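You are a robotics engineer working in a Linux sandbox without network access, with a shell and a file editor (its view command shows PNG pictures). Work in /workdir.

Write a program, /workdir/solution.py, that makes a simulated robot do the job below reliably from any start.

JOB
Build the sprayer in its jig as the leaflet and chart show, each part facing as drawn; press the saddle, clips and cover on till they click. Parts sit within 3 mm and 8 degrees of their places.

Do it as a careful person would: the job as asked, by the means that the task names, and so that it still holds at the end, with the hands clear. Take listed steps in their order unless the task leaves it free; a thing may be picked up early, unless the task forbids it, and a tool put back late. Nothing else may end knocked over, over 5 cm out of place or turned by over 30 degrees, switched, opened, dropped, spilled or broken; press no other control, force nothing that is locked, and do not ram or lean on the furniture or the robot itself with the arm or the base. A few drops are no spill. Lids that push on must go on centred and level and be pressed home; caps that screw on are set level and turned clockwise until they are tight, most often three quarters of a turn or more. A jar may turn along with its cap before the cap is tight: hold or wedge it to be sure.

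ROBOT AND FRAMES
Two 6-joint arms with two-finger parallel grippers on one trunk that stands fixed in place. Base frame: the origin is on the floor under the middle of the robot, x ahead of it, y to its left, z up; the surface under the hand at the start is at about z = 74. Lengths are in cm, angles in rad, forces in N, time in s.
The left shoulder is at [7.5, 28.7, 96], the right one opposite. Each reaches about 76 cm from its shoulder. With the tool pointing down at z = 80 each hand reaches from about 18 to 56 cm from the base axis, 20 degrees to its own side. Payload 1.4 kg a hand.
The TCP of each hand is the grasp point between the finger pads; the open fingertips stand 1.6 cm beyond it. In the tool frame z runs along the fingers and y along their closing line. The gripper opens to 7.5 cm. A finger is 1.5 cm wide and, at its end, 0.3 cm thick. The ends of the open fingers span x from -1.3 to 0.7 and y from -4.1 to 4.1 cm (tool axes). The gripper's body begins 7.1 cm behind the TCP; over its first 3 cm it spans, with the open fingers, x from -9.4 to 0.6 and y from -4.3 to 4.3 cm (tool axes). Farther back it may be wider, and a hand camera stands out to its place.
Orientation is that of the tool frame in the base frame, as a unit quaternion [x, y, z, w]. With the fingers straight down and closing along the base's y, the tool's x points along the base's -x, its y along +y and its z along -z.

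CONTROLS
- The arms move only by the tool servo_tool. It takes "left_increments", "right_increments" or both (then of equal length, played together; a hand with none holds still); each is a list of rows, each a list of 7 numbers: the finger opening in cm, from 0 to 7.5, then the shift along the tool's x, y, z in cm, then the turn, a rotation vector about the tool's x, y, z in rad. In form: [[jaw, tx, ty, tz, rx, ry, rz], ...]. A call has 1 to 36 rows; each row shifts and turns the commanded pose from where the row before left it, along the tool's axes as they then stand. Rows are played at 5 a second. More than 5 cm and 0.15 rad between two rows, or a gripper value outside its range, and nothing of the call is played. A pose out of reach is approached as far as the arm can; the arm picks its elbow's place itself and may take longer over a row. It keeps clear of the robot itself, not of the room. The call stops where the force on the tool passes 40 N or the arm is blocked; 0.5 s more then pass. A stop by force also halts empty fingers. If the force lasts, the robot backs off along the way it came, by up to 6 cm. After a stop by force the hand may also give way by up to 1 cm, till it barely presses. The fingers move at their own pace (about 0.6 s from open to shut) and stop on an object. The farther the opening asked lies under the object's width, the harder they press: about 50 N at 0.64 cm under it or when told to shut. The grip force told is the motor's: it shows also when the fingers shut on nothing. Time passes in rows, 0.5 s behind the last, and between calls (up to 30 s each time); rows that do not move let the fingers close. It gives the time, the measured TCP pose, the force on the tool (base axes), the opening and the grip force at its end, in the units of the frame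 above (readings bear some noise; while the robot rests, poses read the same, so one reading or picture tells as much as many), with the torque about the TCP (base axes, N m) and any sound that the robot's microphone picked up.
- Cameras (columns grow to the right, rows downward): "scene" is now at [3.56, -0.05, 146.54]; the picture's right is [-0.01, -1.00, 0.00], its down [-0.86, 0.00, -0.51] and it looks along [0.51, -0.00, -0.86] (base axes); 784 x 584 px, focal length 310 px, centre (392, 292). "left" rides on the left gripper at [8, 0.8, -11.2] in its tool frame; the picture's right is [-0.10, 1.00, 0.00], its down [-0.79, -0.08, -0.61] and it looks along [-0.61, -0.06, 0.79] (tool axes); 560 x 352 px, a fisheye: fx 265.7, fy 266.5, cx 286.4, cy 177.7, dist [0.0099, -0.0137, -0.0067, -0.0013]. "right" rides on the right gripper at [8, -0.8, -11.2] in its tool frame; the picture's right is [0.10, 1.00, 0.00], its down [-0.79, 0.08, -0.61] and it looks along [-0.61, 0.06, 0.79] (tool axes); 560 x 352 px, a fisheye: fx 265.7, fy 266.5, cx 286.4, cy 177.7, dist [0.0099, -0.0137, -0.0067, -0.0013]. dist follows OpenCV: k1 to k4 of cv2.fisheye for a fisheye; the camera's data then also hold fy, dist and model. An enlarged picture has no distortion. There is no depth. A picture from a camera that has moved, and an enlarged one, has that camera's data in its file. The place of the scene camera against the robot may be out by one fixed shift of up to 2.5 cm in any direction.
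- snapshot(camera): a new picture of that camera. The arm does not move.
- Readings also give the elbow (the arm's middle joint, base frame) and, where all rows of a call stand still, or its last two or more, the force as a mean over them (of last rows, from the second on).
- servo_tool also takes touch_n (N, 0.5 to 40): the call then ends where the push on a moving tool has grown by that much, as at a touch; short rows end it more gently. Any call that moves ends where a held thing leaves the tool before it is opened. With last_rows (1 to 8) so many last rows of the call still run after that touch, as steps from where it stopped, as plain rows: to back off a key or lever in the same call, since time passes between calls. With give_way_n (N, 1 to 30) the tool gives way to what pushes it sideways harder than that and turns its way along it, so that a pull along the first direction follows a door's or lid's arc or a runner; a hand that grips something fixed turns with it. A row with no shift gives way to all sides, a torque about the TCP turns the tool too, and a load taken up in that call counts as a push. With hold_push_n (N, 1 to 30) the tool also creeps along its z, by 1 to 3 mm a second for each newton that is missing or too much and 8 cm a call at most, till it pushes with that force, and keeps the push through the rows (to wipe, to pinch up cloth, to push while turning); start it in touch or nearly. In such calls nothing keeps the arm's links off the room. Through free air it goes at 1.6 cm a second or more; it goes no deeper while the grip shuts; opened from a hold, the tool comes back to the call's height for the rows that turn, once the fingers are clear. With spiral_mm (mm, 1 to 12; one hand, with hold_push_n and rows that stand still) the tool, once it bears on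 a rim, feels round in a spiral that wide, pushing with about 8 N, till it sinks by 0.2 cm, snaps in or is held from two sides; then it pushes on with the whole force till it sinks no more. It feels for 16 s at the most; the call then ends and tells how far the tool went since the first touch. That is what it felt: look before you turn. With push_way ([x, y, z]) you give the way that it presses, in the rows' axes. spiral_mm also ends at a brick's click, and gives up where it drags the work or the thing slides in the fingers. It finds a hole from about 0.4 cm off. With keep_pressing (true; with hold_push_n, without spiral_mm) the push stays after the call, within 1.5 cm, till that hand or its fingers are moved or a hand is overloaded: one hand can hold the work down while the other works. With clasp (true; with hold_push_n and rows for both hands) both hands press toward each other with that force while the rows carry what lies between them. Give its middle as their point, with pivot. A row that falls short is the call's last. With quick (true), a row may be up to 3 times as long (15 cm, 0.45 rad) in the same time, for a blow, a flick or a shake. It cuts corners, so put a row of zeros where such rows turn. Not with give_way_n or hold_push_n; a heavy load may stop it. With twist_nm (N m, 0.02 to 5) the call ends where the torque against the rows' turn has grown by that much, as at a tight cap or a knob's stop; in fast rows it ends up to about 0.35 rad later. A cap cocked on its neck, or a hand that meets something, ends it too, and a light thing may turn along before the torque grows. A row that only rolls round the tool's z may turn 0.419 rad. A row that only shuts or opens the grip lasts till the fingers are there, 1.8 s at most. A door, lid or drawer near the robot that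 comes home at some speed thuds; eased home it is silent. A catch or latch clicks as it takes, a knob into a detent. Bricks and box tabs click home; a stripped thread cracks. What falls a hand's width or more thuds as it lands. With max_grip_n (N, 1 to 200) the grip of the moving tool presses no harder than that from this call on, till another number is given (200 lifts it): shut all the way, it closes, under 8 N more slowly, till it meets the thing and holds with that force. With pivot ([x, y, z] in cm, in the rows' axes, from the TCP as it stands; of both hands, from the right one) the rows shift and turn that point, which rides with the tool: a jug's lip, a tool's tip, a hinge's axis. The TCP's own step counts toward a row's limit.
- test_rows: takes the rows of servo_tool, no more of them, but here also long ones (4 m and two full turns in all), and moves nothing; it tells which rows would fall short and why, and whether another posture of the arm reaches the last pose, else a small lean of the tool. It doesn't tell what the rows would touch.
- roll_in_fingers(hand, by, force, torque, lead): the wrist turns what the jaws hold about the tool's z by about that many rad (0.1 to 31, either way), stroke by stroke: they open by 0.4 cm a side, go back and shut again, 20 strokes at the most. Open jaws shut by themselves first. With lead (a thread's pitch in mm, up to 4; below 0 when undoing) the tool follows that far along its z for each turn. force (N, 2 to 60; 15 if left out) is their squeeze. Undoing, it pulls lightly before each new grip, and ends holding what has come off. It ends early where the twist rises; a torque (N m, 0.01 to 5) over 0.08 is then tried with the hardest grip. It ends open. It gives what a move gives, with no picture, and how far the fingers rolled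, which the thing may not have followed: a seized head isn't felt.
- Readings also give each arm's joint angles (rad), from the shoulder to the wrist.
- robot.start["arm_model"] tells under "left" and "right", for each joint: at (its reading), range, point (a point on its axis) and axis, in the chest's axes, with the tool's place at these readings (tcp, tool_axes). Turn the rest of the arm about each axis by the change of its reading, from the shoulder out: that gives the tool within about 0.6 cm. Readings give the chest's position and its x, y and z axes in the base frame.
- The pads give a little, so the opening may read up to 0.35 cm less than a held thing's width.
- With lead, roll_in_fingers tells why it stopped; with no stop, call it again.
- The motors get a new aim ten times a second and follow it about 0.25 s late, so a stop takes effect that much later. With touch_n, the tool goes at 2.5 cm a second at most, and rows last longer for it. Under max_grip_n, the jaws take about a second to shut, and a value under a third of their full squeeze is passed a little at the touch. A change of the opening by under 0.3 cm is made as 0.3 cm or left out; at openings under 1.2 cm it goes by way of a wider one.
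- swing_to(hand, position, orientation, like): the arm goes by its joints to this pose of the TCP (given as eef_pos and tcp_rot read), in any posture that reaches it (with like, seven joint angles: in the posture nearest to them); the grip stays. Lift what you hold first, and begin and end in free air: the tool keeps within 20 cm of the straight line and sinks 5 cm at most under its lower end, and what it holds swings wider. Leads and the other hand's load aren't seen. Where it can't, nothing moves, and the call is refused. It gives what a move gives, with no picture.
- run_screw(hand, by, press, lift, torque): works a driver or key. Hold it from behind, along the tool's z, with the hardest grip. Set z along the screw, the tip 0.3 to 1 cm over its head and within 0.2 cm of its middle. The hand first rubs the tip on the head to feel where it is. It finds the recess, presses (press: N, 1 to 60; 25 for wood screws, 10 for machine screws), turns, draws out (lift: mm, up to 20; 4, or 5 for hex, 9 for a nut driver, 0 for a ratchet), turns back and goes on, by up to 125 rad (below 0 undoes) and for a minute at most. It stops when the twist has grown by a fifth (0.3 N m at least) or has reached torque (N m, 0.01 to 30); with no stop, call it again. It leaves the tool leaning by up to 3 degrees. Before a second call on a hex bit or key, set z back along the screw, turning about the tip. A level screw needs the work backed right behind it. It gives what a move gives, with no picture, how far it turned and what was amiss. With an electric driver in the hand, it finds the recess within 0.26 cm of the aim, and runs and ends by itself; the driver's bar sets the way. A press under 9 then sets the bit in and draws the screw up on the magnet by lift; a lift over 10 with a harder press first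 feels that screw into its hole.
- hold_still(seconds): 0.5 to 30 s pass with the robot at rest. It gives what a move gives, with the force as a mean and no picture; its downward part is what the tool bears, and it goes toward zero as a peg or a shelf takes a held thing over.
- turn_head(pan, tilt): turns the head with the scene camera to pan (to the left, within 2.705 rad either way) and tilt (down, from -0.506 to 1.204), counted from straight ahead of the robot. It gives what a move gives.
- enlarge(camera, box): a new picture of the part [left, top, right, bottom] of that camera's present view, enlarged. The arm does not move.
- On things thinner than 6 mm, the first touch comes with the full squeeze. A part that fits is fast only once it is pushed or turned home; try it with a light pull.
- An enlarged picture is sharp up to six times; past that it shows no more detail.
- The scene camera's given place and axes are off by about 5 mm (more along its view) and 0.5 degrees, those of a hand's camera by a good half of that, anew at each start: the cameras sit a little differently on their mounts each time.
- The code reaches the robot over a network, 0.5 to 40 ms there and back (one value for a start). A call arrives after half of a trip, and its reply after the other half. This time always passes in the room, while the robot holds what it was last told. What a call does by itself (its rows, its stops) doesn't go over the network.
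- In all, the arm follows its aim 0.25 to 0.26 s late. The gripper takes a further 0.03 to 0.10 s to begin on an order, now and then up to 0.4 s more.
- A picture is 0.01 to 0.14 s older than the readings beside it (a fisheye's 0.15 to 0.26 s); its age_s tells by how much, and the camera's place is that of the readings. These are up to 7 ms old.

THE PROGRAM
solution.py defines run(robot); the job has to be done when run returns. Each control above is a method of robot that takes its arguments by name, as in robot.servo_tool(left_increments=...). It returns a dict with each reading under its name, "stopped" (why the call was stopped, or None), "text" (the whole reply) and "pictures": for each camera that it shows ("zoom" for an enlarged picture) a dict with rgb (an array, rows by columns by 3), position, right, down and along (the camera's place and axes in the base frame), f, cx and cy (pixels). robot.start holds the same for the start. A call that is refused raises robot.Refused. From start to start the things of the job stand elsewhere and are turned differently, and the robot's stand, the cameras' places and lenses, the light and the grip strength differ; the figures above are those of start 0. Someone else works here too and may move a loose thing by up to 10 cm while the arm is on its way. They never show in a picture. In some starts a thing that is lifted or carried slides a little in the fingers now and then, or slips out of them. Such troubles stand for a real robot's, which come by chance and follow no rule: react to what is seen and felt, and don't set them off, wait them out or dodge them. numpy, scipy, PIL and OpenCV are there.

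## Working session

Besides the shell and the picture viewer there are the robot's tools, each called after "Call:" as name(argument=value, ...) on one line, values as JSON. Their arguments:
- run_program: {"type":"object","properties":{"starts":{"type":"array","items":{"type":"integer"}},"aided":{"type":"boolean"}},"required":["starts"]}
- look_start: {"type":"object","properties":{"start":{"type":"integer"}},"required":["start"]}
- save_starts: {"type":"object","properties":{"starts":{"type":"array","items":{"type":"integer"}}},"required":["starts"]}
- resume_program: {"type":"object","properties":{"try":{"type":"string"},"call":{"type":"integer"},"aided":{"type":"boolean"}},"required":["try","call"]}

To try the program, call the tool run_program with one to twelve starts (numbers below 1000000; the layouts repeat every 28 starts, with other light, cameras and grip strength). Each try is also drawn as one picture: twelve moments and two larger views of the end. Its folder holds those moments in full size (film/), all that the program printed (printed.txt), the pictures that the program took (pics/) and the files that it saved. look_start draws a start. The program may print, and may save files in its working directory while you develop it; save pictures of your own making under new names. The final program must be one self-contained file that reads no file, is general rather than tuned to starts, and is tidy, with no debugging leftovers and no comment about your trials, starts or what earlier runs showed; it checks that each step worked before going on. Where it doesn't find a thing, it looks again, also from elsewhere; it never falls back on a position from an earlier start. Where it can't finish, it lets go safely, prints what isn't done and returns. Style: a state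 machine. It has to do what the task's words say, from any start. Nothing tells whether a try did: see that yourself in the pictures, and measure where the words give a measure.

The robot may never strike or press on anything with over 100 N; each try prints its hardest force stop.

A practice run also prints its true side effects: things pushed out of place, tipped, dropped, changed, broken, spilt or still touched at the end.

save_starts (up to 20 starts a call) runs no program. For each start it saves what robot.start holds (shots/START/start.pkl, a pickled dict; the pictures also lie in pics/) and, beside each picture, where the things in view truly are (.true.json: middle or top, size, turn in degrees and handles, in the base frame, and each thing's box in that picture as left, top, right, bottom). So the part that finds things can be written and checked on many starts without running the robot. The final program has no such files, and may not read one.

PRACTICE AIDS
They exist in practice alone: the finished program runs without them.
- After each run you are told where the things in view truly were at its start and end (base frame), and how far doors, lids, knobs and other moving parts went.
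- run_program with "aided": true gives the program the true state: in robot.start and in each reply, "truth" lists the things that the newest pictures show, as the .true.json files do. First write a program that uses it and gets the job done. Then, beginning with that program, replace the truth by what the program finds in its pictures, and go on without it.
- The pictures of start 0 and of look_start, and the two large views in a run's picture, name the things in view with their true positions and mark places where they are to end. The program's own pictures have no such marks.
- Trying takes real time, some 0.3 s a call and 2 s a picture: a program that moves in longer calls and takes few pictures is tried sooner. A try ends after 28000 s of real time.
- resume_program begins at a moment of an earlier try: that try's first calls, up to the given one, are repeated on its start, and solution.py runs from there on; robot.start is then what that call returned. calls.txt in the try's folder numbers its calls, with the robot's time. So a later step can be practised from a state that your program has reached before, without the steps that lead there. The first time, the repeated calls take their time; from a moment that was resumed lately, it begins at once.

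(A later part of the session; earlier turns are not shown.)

View /tmp/a.png

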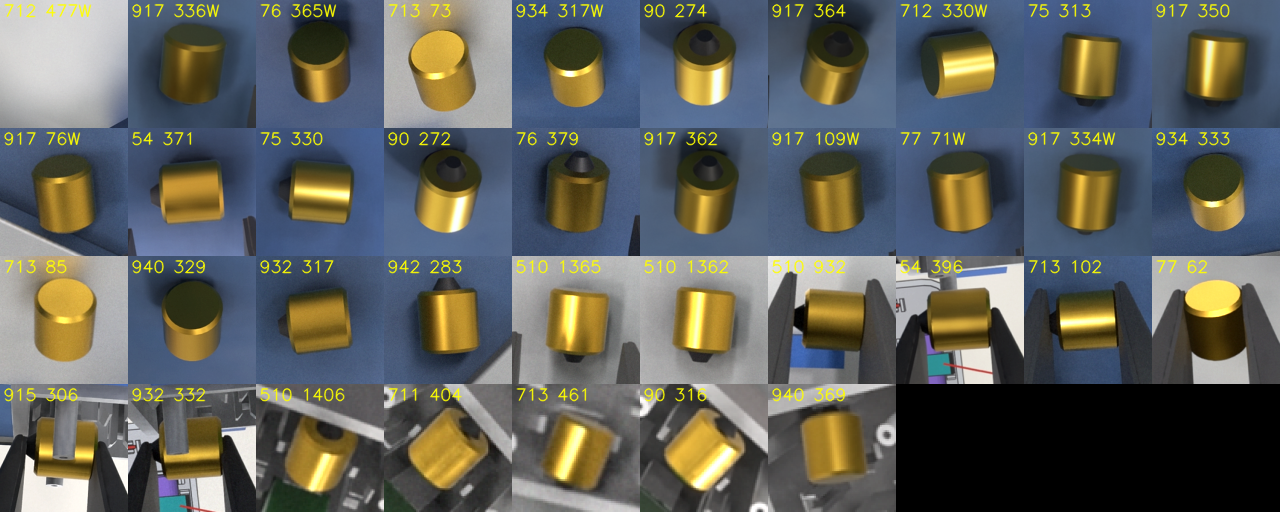

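```bash
cd /workdir; wc -l src/*; cat src/c_fit.py
```

```text
   125 src/a_math.py
   123 src/b_solid.py
   293 src/c_fit.py
    68 src/d_arm.py
   366 src/e_models.py
   267 src/f_finder.py
   148 src/g_bench.py
   448 src/h_plan.py
   290 src/i_hand.py
   597 src/j_job.py
  2725 total
# ---------------------------------------------------------------- pictures and model fitting

# Colour of each paint as (log red/green, log blue/green) once grey is balanced, and its tolerance.
HUES = {'red': (1.05, -0.04, 0.28), 'orange': (0.47, -1.0, 0.24), 'brass': (0.23, -0.98, 0.22),
        'yellow': (0.2, -1.1, 0.2), 'green': (-0.6, -0.47, 0.28), 'teal': (-1.0, 0.03, 0.28),
        'blue': (-0.46, 0.52, 0.24), 'navy': (-0.17, 0.5, 0.2), 'purple': (0.25, 0.59, 0.24),
        'table': (-0.24, 0.29, 0.26)}

# Range of brightness of the paints that have no colour.
SHADES = {'black': (-1, 0.38), 'hand': (-1, 0.46), 'grey': (0.1, 9), 'silver': (0.05, 9), 'cream': (0.2, 9),
          'white': (0.23, 9)}


def chroma(colours):
    c = np.log(np.maximum(colours, 0) + 0.025)
    return c[..., 0] - c[..., 1], c[..., 2] - c[..., 1]


def likeness(colours, paint):
    """How well balanced colours, scaled to a table brightness of 0.3, fit a paint (0 to 1)."""
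    name = PAINTS[paint]
    u, v = chroma(colours)
    strength = np.hypot(u, v)
    if name in HUES:
        u0, v0, tolerance = HUES[name]
        off = np.arctan2(u * v0 - v * u0, u * u0 + v * v0)
        share = strength / math.hypot(u0, v0)
        return np.exp(-0.5 * (off / tolerance) ** 2) * np.clip((share - 0.2) / 0.25, 0, 1)
    if name == 'any':
        return np.ones(u.shape, np.float32)
    light = colours.mean(-1)
    plain = np.exp(-0.5 * (strength / {'silver': 0.45, 'cream': 0.28}.get(name, 0.21)) ** 2)
    low, high = SHADES[name]
    return plain * np.clip(np.minimum(light - low, high - light) / 0.13, 0, 1)


def balance(raw):
    """The gain that makes the grey things among these colours grey, and the table 0.3 bright."""
    colours = raw.reshape(-1, 3) / np.float32(255)
    u, v = chroma(colours)
    light = colours.mean(1)
    plain = (np.hypot(u, v) < 0.2) & (light > 0.3) & (light < 0.9)
    table = (v - u > 0.35) & (v - u < 0.95) & (np.abs(u + v) < 0.25)
    tint, levels = np.ones(3), [(0.0, 0.03)]
    if plain.mean() > 0.04:
        tint = np.median(light[plain, None] / colours[plain], 0)
        levels.append((math.log(0.55 / np.median(light[plain])), 0.3 * plain.mean()))
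    if table.mean() > 0.04:
        levels.append((math.log(0.3 / np.median(light[table])), table.mean()))
    values, weights = zip(*levels)
    return tint * math.exp(np.average(values, weights=weights))


class View:
    """An undistorted picture, its camera's pose and the gain that balances its colours."""

    def __init__(self, raw, T, f, centre, gain=1.0):
        self.raw, self.T, self.f, self.centre, self.gain = raw, T, f, centre, gain
        self.size = np.array(raw.shape[1::-1])
        self.blurred = {}
        self.others = []

    @classmethod
    def of(cls, picture):
        u, _, v = np.linalg.svd(np.stack([picture[k] for k in ('right', 'down', 'along')], 1))
        return cls(picture['rgb'], pose(u @ v, picture['position']), picture['f'],
                   np.array([picture['cx'], picture['cy']]) - 0.5, balance(picture['rgb'][::6, ::6]))

    def cut(self, low, side, shrink=1.0):
        """The box of these sides, from this pixel on, as a view of its own."""
        side = np.ceil(np.broadcast_to(side, 2)).astype(int)
        size = np.round(side * shrink).astype(int)
        patch = cv2.getRectSubPix(self.raw, tuple(side.tolist()), tuple((low + (side - 1) / 2).tolist()))
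        view = View(cv2.resize(patch, tuple(size.tolist()), interpolation=cv2.INTER_AREA), self.T,
                    self.f * size[0] / side[0], (self.centre - low + 0.5) * size / side - 0.5, self.gain)
        view.others = self.others
        return view

    def around(self, point, radius, pixels=None):
        """What lies within a radius of a point, shrunk to so many pixels a side."""
        half = math.ceil(radius * self.scale(point))
        return self.cut(np.round(self.project(point)) - half, 2 * half, pixels / (2 * half) if pixels else 1.0)

    def whole(self, scale):
        """The whole view, shrunk to so many pixels for a cm of the table."""
        return self.cut(np.zeros(2), self.size, min(1.0, scale / self.scale(self.on_level(self.size / 2, TABLE_Z))))

    def smooth(self, sigma):
        if sigma not in self.blurred:
            colours = self.raw.astype(np.float32) * (np.float32(self.gain) / 255)
            self.blurred[sigma] = cv2.GaussianBlur(colours, (0, 0), sigma)
        return self.blurred[sigma]

    def pixels(self):
        return np.stack(np.meshgrid(np.arange(self.size[0]), np.arange(self.size[1])), -1)

    def project(self, points):
        c = apply(inv(self.T), points)
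        return self.centre + self.f * c[..., :2] / np.maximum(c[..., 2:], 1e-3)

    def rays(self, pixels):
        d = (np.asarray(pixels, float) - self.centre) / self.f
        return unit(np.concatenate([d, np.ones(d.shape[:-1] + (1,))], -1)) @ self.T[:3, :3].T

    def on_level(self, pixels, z):
        rays, eye = self.rays(pixels), self.T[:3, 3]
        return eye + rays * ((z - eye[2]) / rays[..., 2:])

    def scale(self, point):
        """Pixels per cm at a point."""
        return self.f / max(1.0, (point - self.T[:3, 3]) @ self.T[:3, 2])

    def shows(self, pixels, margin=3):
        return ((pixels > margin) & (pixels < self.size - 1 - margin)).all(-1)

    def colours(self, pixels, sigma=0.6):
        flat = pixels.reshape(len(pixels), -1, 2).astype(np.float32)
        out = cv2.remap(self.smooth(sigma), flat[..., 0], flat[..., 1], cv2.INTER_LINEAR,
                        borderMode=cv2.BORDER_REPLICATE)
        return out.reshape(pixels.shape[:-1] + (3,))


Edges = namedtuple('Edges', 'points pixels normals paints contrast weights index along')


def visible_edges(solid, T, view, step=5.0, most=900):
    """Points on the solid's edges that the view should show, with what lies on both sides."""
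    eye = view.T[:3, 3]
    ends, normals = apply(T, solid.edges), solid.edge_normals @ T[:3, :3].T
    facing = (normals * (eye - ends.mean(1))[:, None]).sum(2) > 0
    outline = facing[:, 0] ^ facing[:, 1]
    ahead = ((ends - eye) @ view.T[:3, 2] > 1.5).all(1)
    flat = view.project(ends)
    inside = ((flat.max(1) > 0) & (flat.min(1) < view.size)).all(1)
    crease = facing.all(1) & ~solid.edge_smooth & (solid.edge_bevel < 0.12)
    index = np.flatnonzero((outline | crease) & ahead & inside & solid.edge_sharp)
    length = np.minimum(np.linalg.norm(flat[index, 1] - flat[index, 0], axis=1), 900)
    step = max(step, length.sum() / (3 * most))
    counts = np.diff(np.floor(np.r_[0, np.cumsum(length / step)]).astype(int))
    first = np.repeat(np.cumsum(counts) - counts, counts)
    along = (np.arange(counts.sum()) - first + 0.5) / np.repeat(counts, counts)
    index = np.repeat(index, counts)
    run = ends[index, 1] - ends[index, 0]
    sharp = ends[index, 0] + along[:, None] * run
    pixels = view.project(sharp)
    tangent = unit(view.project(sharp + 0.01 * unit(run)) - pixels)
    across = np.c_[tangent[:, 1], -tangent[:, 0]]
    pair = normals[index]
    outward = unit(np.cross(run, sharp - eye))
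    outward *= np.where((outward * pair.sum(1)).sum(1) < 0, -1, 1)[:, None]
    outward = np.where(outline[index, None], outward, unit(pair.sum(1)))
    core = pair.sum(1) / np.maximum(1 + (pair[:, 0] * pair[:, 1]).sum(1), 0.3)[:, None]
    points = sharp + solid.edge_bevel[index, None] * (outward - core)
    rounded = solid.edge_bevel[index] / np.linalg.norm(run, axis=1)
    keep = view.shows(pixels) & ((np.minimum(along, 1 - along) > rounded) | (rounded > 0.15))
    rows = np.flatnonzero(keep)
    n = len(rows)
    probes = np.vstack([pixels[rows] + s * across[rows] for s in (0, -1.3, 1.3)])
    depth, paint, normal = cast([(solid, T)] + view.others, eye, view.rays(probes))
    depth, paint, normal = depth.reshape(3, n), paint.reshape(3, n), normal.reshape(3, n, 3)
    distance = np.linalg.norm(sharp[rows] - eye, axis=1)
    differs = (paint[1] != paint[2]) | ((normal[1] * normal[2]).sum(1) < 0.85) | (
        np.abs(depth[1] - depth[2]) > 0.7)
    hand = (paint[1:] == PAINT['hand']) & (depth[1:] < distance) & (solid.paints[0] != PAINT['hand'])
    seen = (depth[0] > distance - 0.04) & differs & ~hand.any(0)
    height = eye[2] + depth[1:] * view.rays(pixels[rows])[:, 2]
    contrast = normal[2, :, 2] - normal[1, :, 2] + np.clip(0.5 * (height[1] - height[0]), -0.6, 0.6)
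    contrast = np.where(paint[1] == paint[2], contrast, 0)
    weights = np.where(paint[1] == paint[2], np.clip(np.abs(contrast), 0.15, 0.8), 1.0)
    chosen = np.flatnonzero(seen)
    if len(chosen) > most:
        chosen = chosen[np.linspace(0, len(chosen) - 1, most).astype(int)]
    rows = rows[chosen]
    return Edges(points[rows], view.project(points[rows]), across[rows], paint[1:, chosen].T,
                 contrast[chosen], weights[chosen], index[rows], along[rows])


def edge_evidence(view, edges, reach):
    """Offsets across each edge point at which the picture has a fitting edge, and their strength."""
    stride = max(1.0, reach / 14)
    offsets = np.arange(-reach - 2 * stride, reach + 2.1 * stride, stride)
    tangent = np.c_[-edges.normals[:, 1], edges.normals[:, 0]]
    line = edges.pixels[:, None] + offsets[:, None] * edges.normals[:, None]
    sigma = 0.6 * round(stride)
    colours = sum(view.colours(line + s * tangent[:, None], sigma) for s in (-1.5, 0, 1.5)) / 3
    change = colours[:, 2:] - colours[:, :-2]
    slope = np.linalg.norm(change, axis=2)
    left, mid, right = slope[:, :-2], slope[:, 1:-1], slope[:, 2:]
    peak = (mid >= left) & (mid > right)
    places = offsets[2:-2] + stride * peak * 0.5 * (left - right) / np.minimum(left - 2 * mid + right, -1e-6)
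    floor = 0.025 + 0.09 * colours[:, 2:-2].mean(2)
    strength = peak * mid ** 2 / (mid ** 2 + floor ** 2)
    sides = colours[:, :-4], colours[:, 4:]
    for side in (0, 1):
        for paint in set(edges.paints[:, side]) - {PAINT['any']}:
            rows = np.flatnonzero(edges.paints[:, side] == paint)
            strength[rows] *= 0.1 + 0.9 * likeness(sides[side][rows], paint)
            if PAINTS[paint] in HUES or PAINTS[paint] == 'black':
                rows = rows[edges.paints[rows, 1 - side] == PAINT['any']]
                strength[rows] *= 1 - 0.7 * likeness(sides[1 - side][rows], paint)
    brighter = np.sign(change[:, 1:-1].sum(2))
    wrong = brighter * edges.contrast[:, None] < -0.25
    return places, np.where(wrong, 0.25, 1) * strength * view.shows(line[:, 2:-2], 1)


def edge_jacobian(view, edges, pivot):
    """Pixels that each edge point moves across its edge for a twist about the pivot."""
    c = apply(inv(view.T), edges.points)
    n = edges.normals
    pull = np.c_[n, -(n * c[:, :2]).sum(1) / c[:, 2]] * (view.f / c[:, 2:]) @ view.T[:3, :3].T
    return np.c_[pull, np.cross(edges.points - pivot, pull)]


def matched(places, strength, expected, sigma):
    """Soft choice among each point's candidates: the weight of the match and its offset."""
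    share = strength * np.exp(-0.5 * ((places - expected[:, None]) / sigma) ** 2)
    total = share.sum(1)
    return total / (total + 0.12), (share * places).sum(1) / (total + 1e-9), total


def best_shift(view, edges, reach):
    """The shift of the picture, within reach pixels, that lays most edge points on edges."""
    stride = max(1, round(reach / 22))
    rows = np.linspace(0, len(edges.pixels) - 1, min(350, len(edges.pixels))).astype(int)
    part = Edges(*(a[rows] for a in edges))
    grid = np.arange(-reach, reach + 0.1, stride)
    shifts = np.stack(np.meshgrid(grid, grid), -1).reshape(-1, 2)
    gap = 0.8 * stride + 0.8
    score = np.zeros(len(shifts))
    for paints in {tuple(p) for p in part.paints}:
        k = np.flatnonzero((part.paints == paints).all(1))
        at = part.pixels[k, None] + shifts
        a, b = (view.colours(at + s * part.normals[k, None], 0.6 * stride) for s in (-gap, gap))
        slope = ((a - b) ** 2).sum(2)
        fit = slope / (slope + (0.04 + 0.07 * (a + b).mean(2)) ** 2)
        fit *= (0.1 + 0.9 * likeness(a, paints[0])) * (0.1 + 0.9 * likeness(b, paints[1]))
        fit *= np.where(np.sign((b - a).sum(2)) * part.contrast[k, None] < -0.25, 0.25, 1)
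        score += part.weights[k] @ np.where(view.shows(at, 0), fit, 0.15)
    score *= 1 - 0.15 * (shifts ** 2).sum(1) / reach ** 2
    return shifts[score.argmax()]


Fit = namedtuple('Fit', 'T info score count')
SIZE_DOUBT = 0.018


def fit_pose(solid, T, views, info, reach=0.4, pivot=None, search=0.0, mean=None, most=900):
    """The solid's pose that best fits the views.

    info is the information matrix, about the pivot, of the expected pose (mean, else T).
    reach and search are how far, in cm, edges are looked for and the whole is shifted first.
    The solid may look a little larger or smaller than it is, so its size tells its distance only roughly.
    """
    mean = T if mean is None else mean
    pivot = apply(T, solid.middle) if pivot is None else pivot
    if search:
        view = views[0]
        edges = visible_edges(solid, T, view, most=most)
        if len(edges.pixels) > 8:
            scale = view.scale(edges.points.mean(0))
            shift = best_shift(view, edges, search * scale) / scale
            T = shifted(T, view.T[:3, :2] @ shift)
    size = 0.0
    for span in (reach, reach / 2, reach / 4, 0):
        sets = []
        for view in views:
            edges = visible_edges(solid, T, view, most=most)
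            if len(edges.pixels):
                scale = view.scale(edges.points.mean(0))
                pixels, close = max(3.0, span * scale, 0.06 * scale), max(1.3, 0.027 * scale)
                J, sight_line = edge_jacobian(view, edges, pivot), edges.points.mean(0) - view.T[:3, 3]
                swell = J[:, :3] @ sight_line * SIZE_DOUBT / solid.radius
                sets.append((edges.weights, np.c_[J, swell], pixels, close, *edge_evidence(view, edges, pixels)))
        if not sets:
            return Fit(T, info, 0.0, 0)
        prior = block_diag(info, 1)
        off, change = np.r_[twist_between(mean, T, pivot), 0], np.r_[np.zeros(6), size]
        for share in (0.6, 0.5, 0.42, 0.35, 0.3, 0.27, 0.27):
            total, pull, hit, count = prior.copy(), -prior @ off, 0.0, 0.0
            for weights, J, pixels, close, places, strength in sets:
                sigma = max(0.8, share * pixels)
                sure, offset, _ = matched(places, strength, J @ change, sigma)
                w = weights * sure / (4 * sigma ** 2) * min(1, 200 / len(J))
                total += J.T @ (w[:, None] * J)
                pull += J.T @ (w * offset)
                hit += weights @ np.minimum(1, 1.6 * matched(places, strength, J @ change, close)[2])
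                count += weights.sum()
            change = np.linalg.solve(total, pull)
        T, size, score = moved(T, change[:6], pivot), change[6], hit / count
    note_size(size * SIZE_DOUBT / solid.radius)  #dev
    return Fit(T, np.linalg.inv(np.linalg.inv(total)[:6, :6]), score, count)
```

```bash
cd /workdir; cat src/f_finder.py; cat dev/jetlib.py; cat dev/mk.sh
```

```text
# ---------------------------------------------------------------- height maps

class Relief:
    """The height of some things over a grid in the base frame."""
    CELL = 0.1
    LOW, HIGH = np.array([10.0, -80.0]), np.array([95.0, 80.0])

    def __init__(self, things=()):
        self.height = np.full(np.round((self.HIGH - self.LOW) / self.CELL).astype(int), TABLE_Z, np.float32)
        self.grown = {}
        for solid, T in things:
            for piece in solid.pieces:
                self.add(piece, T)

    def add(self, piece, T):
        corners = apply(T, piece.corners)
        low, high = self.cells(corners.min(0)), self.cells(corners.max(0)) + 1
        x, y = ((np.arange(low[i], high[i]) * self.CELL + self.LOW[i]).astype(np.float32) for i in (0, 1))
        normals = piece.normals @ T[:3, :3].T
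        top, bottom = corners[:, 2].max(), -1e3
        for (a, b, c), d in zip(normals.tolist(), (piece.offsets + normals @ T[:3, 3] + 0.02).tolist()):
            level = (d - a * x[:, None] - b * y) / (c if abs(c) > 1e-3 else math.copysign(1e-3, c))
            top, bottom = (top, np.maximum(bottom, level)) if math.copysign(1, c) < 0 else (np.minimum(top, level), bottom)
        patch = self.height[low[0]:high[0], low[1]:high[1]]
        np.maximum(patch, np.where(top >= bottom, top, 0), out=patch)

    def cells(self, points):
        index = np.rint((points[..., :2] - self.LOW) / self.CELL).astype(int)
        return np.clip(index, 0, np.array(self.height.shape) - 1)

    def under(self, points, margin=0.0):
        """The greatest height within a margin of each point; the least, for a margin below zero."""
        if margin and margin not in self.grown:
            side = 2 * round(abs(margin) / self.CELL) + 1
            shape = cv2.getStructuringElement(cv2.MORPH_ELLIPSE if side < 16 else cv2.MORPH_RECT, (side, side))
            self.grown[margin] = (cv2.dilate if margin > 0 else cv2.erode)(self.height, shape)
        index = self.cells(points)
        return self.grown.get(margin, self.height)[index[..., 0], index[..., 1]]

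    def sunk(self, points, margin=0.0):
        """How deep the deepest of each set of points lies under the surface."""
        return (self.under(points, margin) - points[..., 2]).max(-1)


# ---------------------------------------------------------------- finding the large things

class Plan:
    """A view redrawn as a map of the table's top."""
    CELL = 0.4

    def __init__(self, view, level=TABLE_Z + 0.8):
        self.x, self.y = (np.arange(Relief.LOW[i], Relief.HIGH[i], self.CELL) for i in (0, 1))
        self.view, self.level = view, level
        points = np.stack([*np.meshgrid(self.x, self.y, indexing='ij'), np.full((len(self.x), len(self.y)), level)], -1)
        small = view.whole(5.5)
        pixels = small.project(points)
        self.seen = small.shows(pixels, 0)
        self.colours = small.colours(pixels)
        u, v = chroma(self.colours)
        self.table = self.seen & (likeness(self.colours, PAINT['table']) > 0.3) & (v > 0.12)
        self.plain = (self.seen & (np.hypot(u, v) < 0.22) & (self.colours.mean(2) > 0.16)).astype(np.float32)

    def cells(self, points):
        return (points[..., :2] - Relief.LOW) / self.CELL

    def cover(self, mask, solid, T, value=1):
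        """Paints what a thing hides of the map."""
        for piece in solid.pieces:
            flat = self.cells(self.view.on_level(self.view.project(apply(T, piece.corners)), self.level))
            cv2.fillConvexPoly(mask, cv2.convexHull(np.rint(flat[:, ::-1] * 8).astype(np.int32)), value, shift=3)
        return mask

    def guesses(self, solid, z, yaws, taken, count):
        """The poses, best first, in which a solid's outline fits a plain patch that is not yet taken."""
        half = math.ceil(np.linalg.norm(solid.corners[:, :2], axis=1).max() / self.CELL) + 5
        evidence = np.where(taken, 0, np.where(self.table, -1, self.plain)).astype(np.float32)
        body = np.where(taken, -1, evidence).astype(np.float32)
        upright = np.zeros((2 * half + 1, 2 * half + 1), np.float32)
        for piece in solid.pieces:
            flat = np.rint((piece.corners[:, 1::-1] / self.CELL + half) * 8).astype(np.int32)
            cv2.fillConvexPoly(upright, cv2.convexHull(flat), 1, shift=3)
        found = []
        for yaw in yaws:
            inside = cv2.warpAffine(upright, cv2.getRotationMatrix2D((half, half), yaw / DEG, 1), upright.shape)
            border = cv2.dilate(inside, np.ones((7, 7))) - inside
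            score = (cv2.filter2D(body, -1, inside / inside.sum()) - cv2.filter2D(evidence, -1, border / border.sum()))
            for _ in range(2):
                i, j = np.unravel_index(score.argmax(), score.shape)
                found.append((score[i, j], pose(rz(yaw), (self.x[i], self.y[j], z))))
                score[max(0, i - 20):i + 20, max(0, j - 20):j + 20] = -9
        chosen = []
        for score, T in sorted(found, key=lambda f: -f[0]):
            if score > 0.6 and all(norm(T[:3, 3] - S[:3, 3]) > 4 or T[:3, 0] @ S[:3, 0] < 0.95 for S in chosen):
                chosen.append(T)
        return chosen[:count]

    def find(self, solid, z, yaws, taken, others, info):
        """Fits, best first, of a large thing that lies on the table."""
        fits = []
        for T in self.guesses(solid, z, yaws, taken, 4):
            view = self.view.around(apply(T, solid.middle), solid.radius + 3)
            view.others = others
            rough = fit_pose(solid, T, [view], info, reach=0.8, search=2.5, most=350)
            fits.append(fit_pose(solid, rough.T, [view], info, reach=0.3, mean=T, most=500))
        return sorted(fits, key=lambda fit: -fit.score)


# ---------------------------------------------------------------- finding the small parts

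def spots(view, paint, where):
    """The places, clearest first, at which a view of about 10 pixels a cm shows a patch of this paint."""
    mask = (likeness(view.smooth(0.8), paint) > 0.55).astype(np.float32)
    share = cv2.GaussianBlur(mask, (0, 0), 4.5) + 0.2 * cv2.GaussianBlur(mask, (0, 0), 12)
    rows, columns = np.nonzero((share > 0.2) & (share == cv2.dilate(share, np.ones((15, 15)))))
    order = np.argsort(-share[rows, columns])
    points = view.on_level(np.c_[columns, rows][order], TABLE_Z + 1.3)
    return points[where(points)]


class Patch:
    """A small picture of a place, and how much better than the background each paint explains it."""

    def __init__(self, kind, view, point, span=2.0):
        self.kind, self.solid = kind, kind.solid
        self.view = view = view.around(point, span * kind.reach + 0.3, 88)
        self.rays = view.rays(view.pixels())
        _, behind, _ = cast(view.others, view.T[:3, 3], self.rays.reshape(-1, 3))
        behind, colours = behind.reshape(88, 88), view.smooth(0.4)
        explained = np.zeros((88, 88), np.float32)
        for paint in np.unique(behind):
            explained[behind == paint] = likeness(colours[behind == paint], paint)
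        self.likes = {paint: likeness(colours, paint).astype(np.float32)
                      for paint in set(self.solid.paints) - {PAINT['any']}}
        self.gains = {paint: np.log((0.08 + like) / (0.08 + 0.8 * explained)) for paint, like in self.likes.items()}
        self.spare = self.likes[kind.paint] * (1 - explained)
        self.likes[kind.paint] *= 1 - 0.5 * explained

    def paints(self, T, rays):
        return cast([(self.solid, T)], self.view.T[:3, 3], rays.reshape(-1, 3))[1].reshape(rays.shape[:2])

    def slide(self, T):
        """The evidence for a pose when it is shifted to where it fits best, and the shifted pose."""
        middle = self.view.on_level(np.full(2, 43.5), T[2, 3])
        paints = self.paints(pose(T[:3, :3], middle), self.rays[22:66, 22:66])
        score = sum(cv2.matchTemplate(gain, (paints == paint).astype(np.float32), cv2.TM_CCORR)
                    for paint, gain in self.gains.items())
        row, column = np.unravel_index(score.argmax(), score.shape)
        return score[row, column], pose(T[:3, :3], self.view.on_level(np.array([column, row]) + 21.5, T[2, 3]))

    def judge(self, T):
        """The evidence for a pose, and from 0 to 1 how well the colours fit with none left over round it."""
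        paints = self.paints(T, self.rays)
        masks = {paint: paints == paint for paint in self.likes if (paints == paint).any()}
        if not masks:
            return 0.0, 0.0
        inside = (paints > 0).astype(np.uint8)
        border = cv2.dilate(inside, np.ones((13, 13))) > cv2.dilate(inside, np.ones((3, 3)))
        share = np.average([self.likes[paint][mask].mean() for paint, mask in masks.items()],
                           weights=[mask.sum() ** 0.7 for mask in masks.values()])
        return (sum(self.gains[paint][mask].sum() for paint, mask in masks.items()),
                share * max(0.0, 1 - 1.5 * self.spare[border].mean()))

    def likely_poses(self, ground, count):
        """The best few poses that differ clearly, each also leaned where that helps."""
        floor = ground.under(self.view.on_level(np.full(2, 43.5), TABLE_Z + 1.5))
        trials = [self.slide(shifted(T, floor * EZ)) for T in self.kind.ways_to_lie()]
        trials.sort(key=lambda trial: -trial[0] * (1 + 0.04 * (trial[1][2, 2] > 0.7)))
        chosen = []
        for score, T in trials:
            if len(chosen) < count and score > max(30, 0.65 * trials[0][0]):
                if all(self.kind.apart(T, other)[1] > 0.7 for _, other in chosen):
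                    chosen.append((score, T))
        for score, T in chosen:
            leaned = T
            for angle in (0.35, 0.2, 0.2):
                turned = [self.slide(pose(turn(way * angle * axis) @ leaned[:3, :3], T[:3, 3]))
                          for axis in np.eye(3) for way in (-1, 1)]
                score, leaned = max(turned + [(score, leaned)], key=lambda trial: trial[0])
            yield [T, leaned] if self.kind.levelled(leaned)[1] > 0.1 else [T]


def settled(solid, T, eye, ground):
    """The pose moved along the line of sight till the solid rests on the ground."""
    ray = unit(T[:3, 3] - eye)
    for _ in range(3):
        T = shifted(T, ray * ground.sunk(apply(T, solid.corners), -0.4) / ray[2])
    return T


Sighting = namedtuple('Sighting', 'quality T')
FLIPS = pose([np.eye(3), rz(np.pi), rx(np.pi), ry(np.pi)])


def resting_fit(kind, T, view, ground, height_error, search=0.0):
    """The part's pose near T, lying flat unless it clearly leans, and how well its edges fit."""
    solid, eye = kind.solid, view.T[:3, 3]
    T = settled(solid, T, eye, ground)
    free = fit_pose(solid, T, [view], spread((0.6, 0.6, 0.2 + height_error), 0.2), 0.35, search=search, most=300)
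    T, lean = kind.levelled(free.T)
    if lean > 0.3:
        return free
    flat = fit_pose(solid, settled(solid, T, eye, ground), [view],
                    spread((0.4, 0.4, height_error), (0.006, 0.006, 0.2)), 0.2, most=300)
    return flat if flat.score > free.score - 0.07 or lean < 0.06 else free


def sight(kind, view, point, ground, height_error, expected=None):
    """The best explanation of what lies at a point as a part of this kind; in doubt it lies upright."""
    close = view.around(point, 2 * kind.reach + 1)
    fits = [] if expected is None else [resting_fit(kind, expected, close, ground, height_error, 0.8)]
    for rank, poses in enumerate(Patch(kind, view, point).likely_poses(ground, 8)):
        fits += [resting_fit(kind, T, close, ground, height_error) for T in poses]
        if rank > 1 and max(fit.score for fit in fits) > 0.5:
            break
    if not fits:
        return Sighting(0.0, None)
    best = max(fits, key=lambda fit: fit.score)
    fits += [best._replace(T=best.T @ flip) for flip in FLIPS[1:] if kind.thin]
    patch = Patch(kind, view, best.T[:3, 3], 1.3)
    rated = []
    for fit in fits:
        evidence, agreement = patch.judge(fit.T)
        bias = (1 + 0.04 * (fit.T[2, 2] > 0.7)) * (1 - 0.03 * (kind.levelled(fit.T)[1] > 0.1))
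        bias *= 1 + 0.08 * (expected is not None and kind.apart(fit.T, expected)[1] < 0.3)
        rated.append((max(evidence, 0) * (0.6 + 0.4 * fit.score) * bias, Sighting(fit.score * agreement, fit.T)))
    return max(rated, key=lambda entry: entry[0])[1]


def find_parts(kinds, view, ground, where, known, ghosts, slots):
    """The best sighting for each of these kinds, no two in one place; None where there is none.

    ghosts are the kinds and places of sightings that did not hold up; the like of them counts for less.
    slots are the poses in which the kitting boards can hold some kinds; these are looked at, too.
    """
    sightings, small = [], view.whole(10.5)
    for kind in dict.fromkeys(kinds):
        points = spots(small, kind.paint, where)[:40]
        ranked = sorted(((Patch(kind, view, point).spare[32:56, 32:56].mean(), point) for point in points),
                        key=lambda entry: -entry[0])
        tried, seen = [], []
        if kind in slots and view.shows(view.project(slots[kind][:3, 3]), 30):
            quality, T = sight(kind, view, slots[kind][:3, 3], ground, 0.05, slots[kind])
            seen.append(Sighting(quality * (1 + 0.5 * (kind.apart(T, slots[kind])[0] < 0.8)), T))
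        for spare, point in ranked:
            if spare > 0.02 and len(tried) < 7 and all(norm(point - p) > 0.6 * kind.solid.radius for p in tried):
                tried.append(point)
                seen.append(sight(kind, view, point, ground, 0.05))
        for quality, T in seen:
            refuted = sum(other is kind and norm(place - T[:3, 3]) < 1.5 for other, place in ghosts) if quality else 0
            sightings.append((kind, Sighting(quality * 0.6 ** refuted, T)))
    found, taken = [None] * len(kinds), list(known)
    for kind, (quality, T) in sorted(sightings, key=lambda s: -s[1].quality):
        free = [i for i, other in enumerate(kinds) if other is kind and found[i] is None]
        if free and quality > 0.15 and not any(overlap(kind.solid, T, *other) for other in taken):
            found[free[0]] = Sighting(quality, T)
            taken.append((kind.solid, T))
    return found


def overlap(a, A, b, B):
    """Whether two small solids would be in one place."""
    def inside(solid, T, other, S):
        points = apply(inv(S) @ T, np.vstack([solid.middles, (solid.corners + solid.middle) / 2]))
        return (((points > other.lo - 0.1) & (points < other.hi + 0.1)).all(1)).mean() > 0.25
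    return inside(a, A, b, B) or inside(b, B, a, A)
from lib import *
D=pickle.load(open('/tmp/jet.pkl','rb'))
def vw(x):
    v=View(x['raw'],*x['cam']);v.others=[(eval(s),S) for s,S in x['oth']]+[(hand_solid(max(x['hand'][0],0)),x['hand'][1])];return v
#!/bin/bash
# dev build; usage: mk.sh '{"stop":...}'
cd /workdir
echo "${1:-{\}}" > dev/opt.json
rm -f dev/halt
( echo "import os; os.environ['OMP_NUM_THREADS']=os.environ['OPENBLAS_NUM_THREADS']='1'"; cat src/[a-z]_*.py dev/rec.py dev/notes.py ) > solution.py
python3 -c "import ast;ast.parse(open('solution.py').read())" && python3 -m pyflakes solution.py 2>/dev/null | head
```

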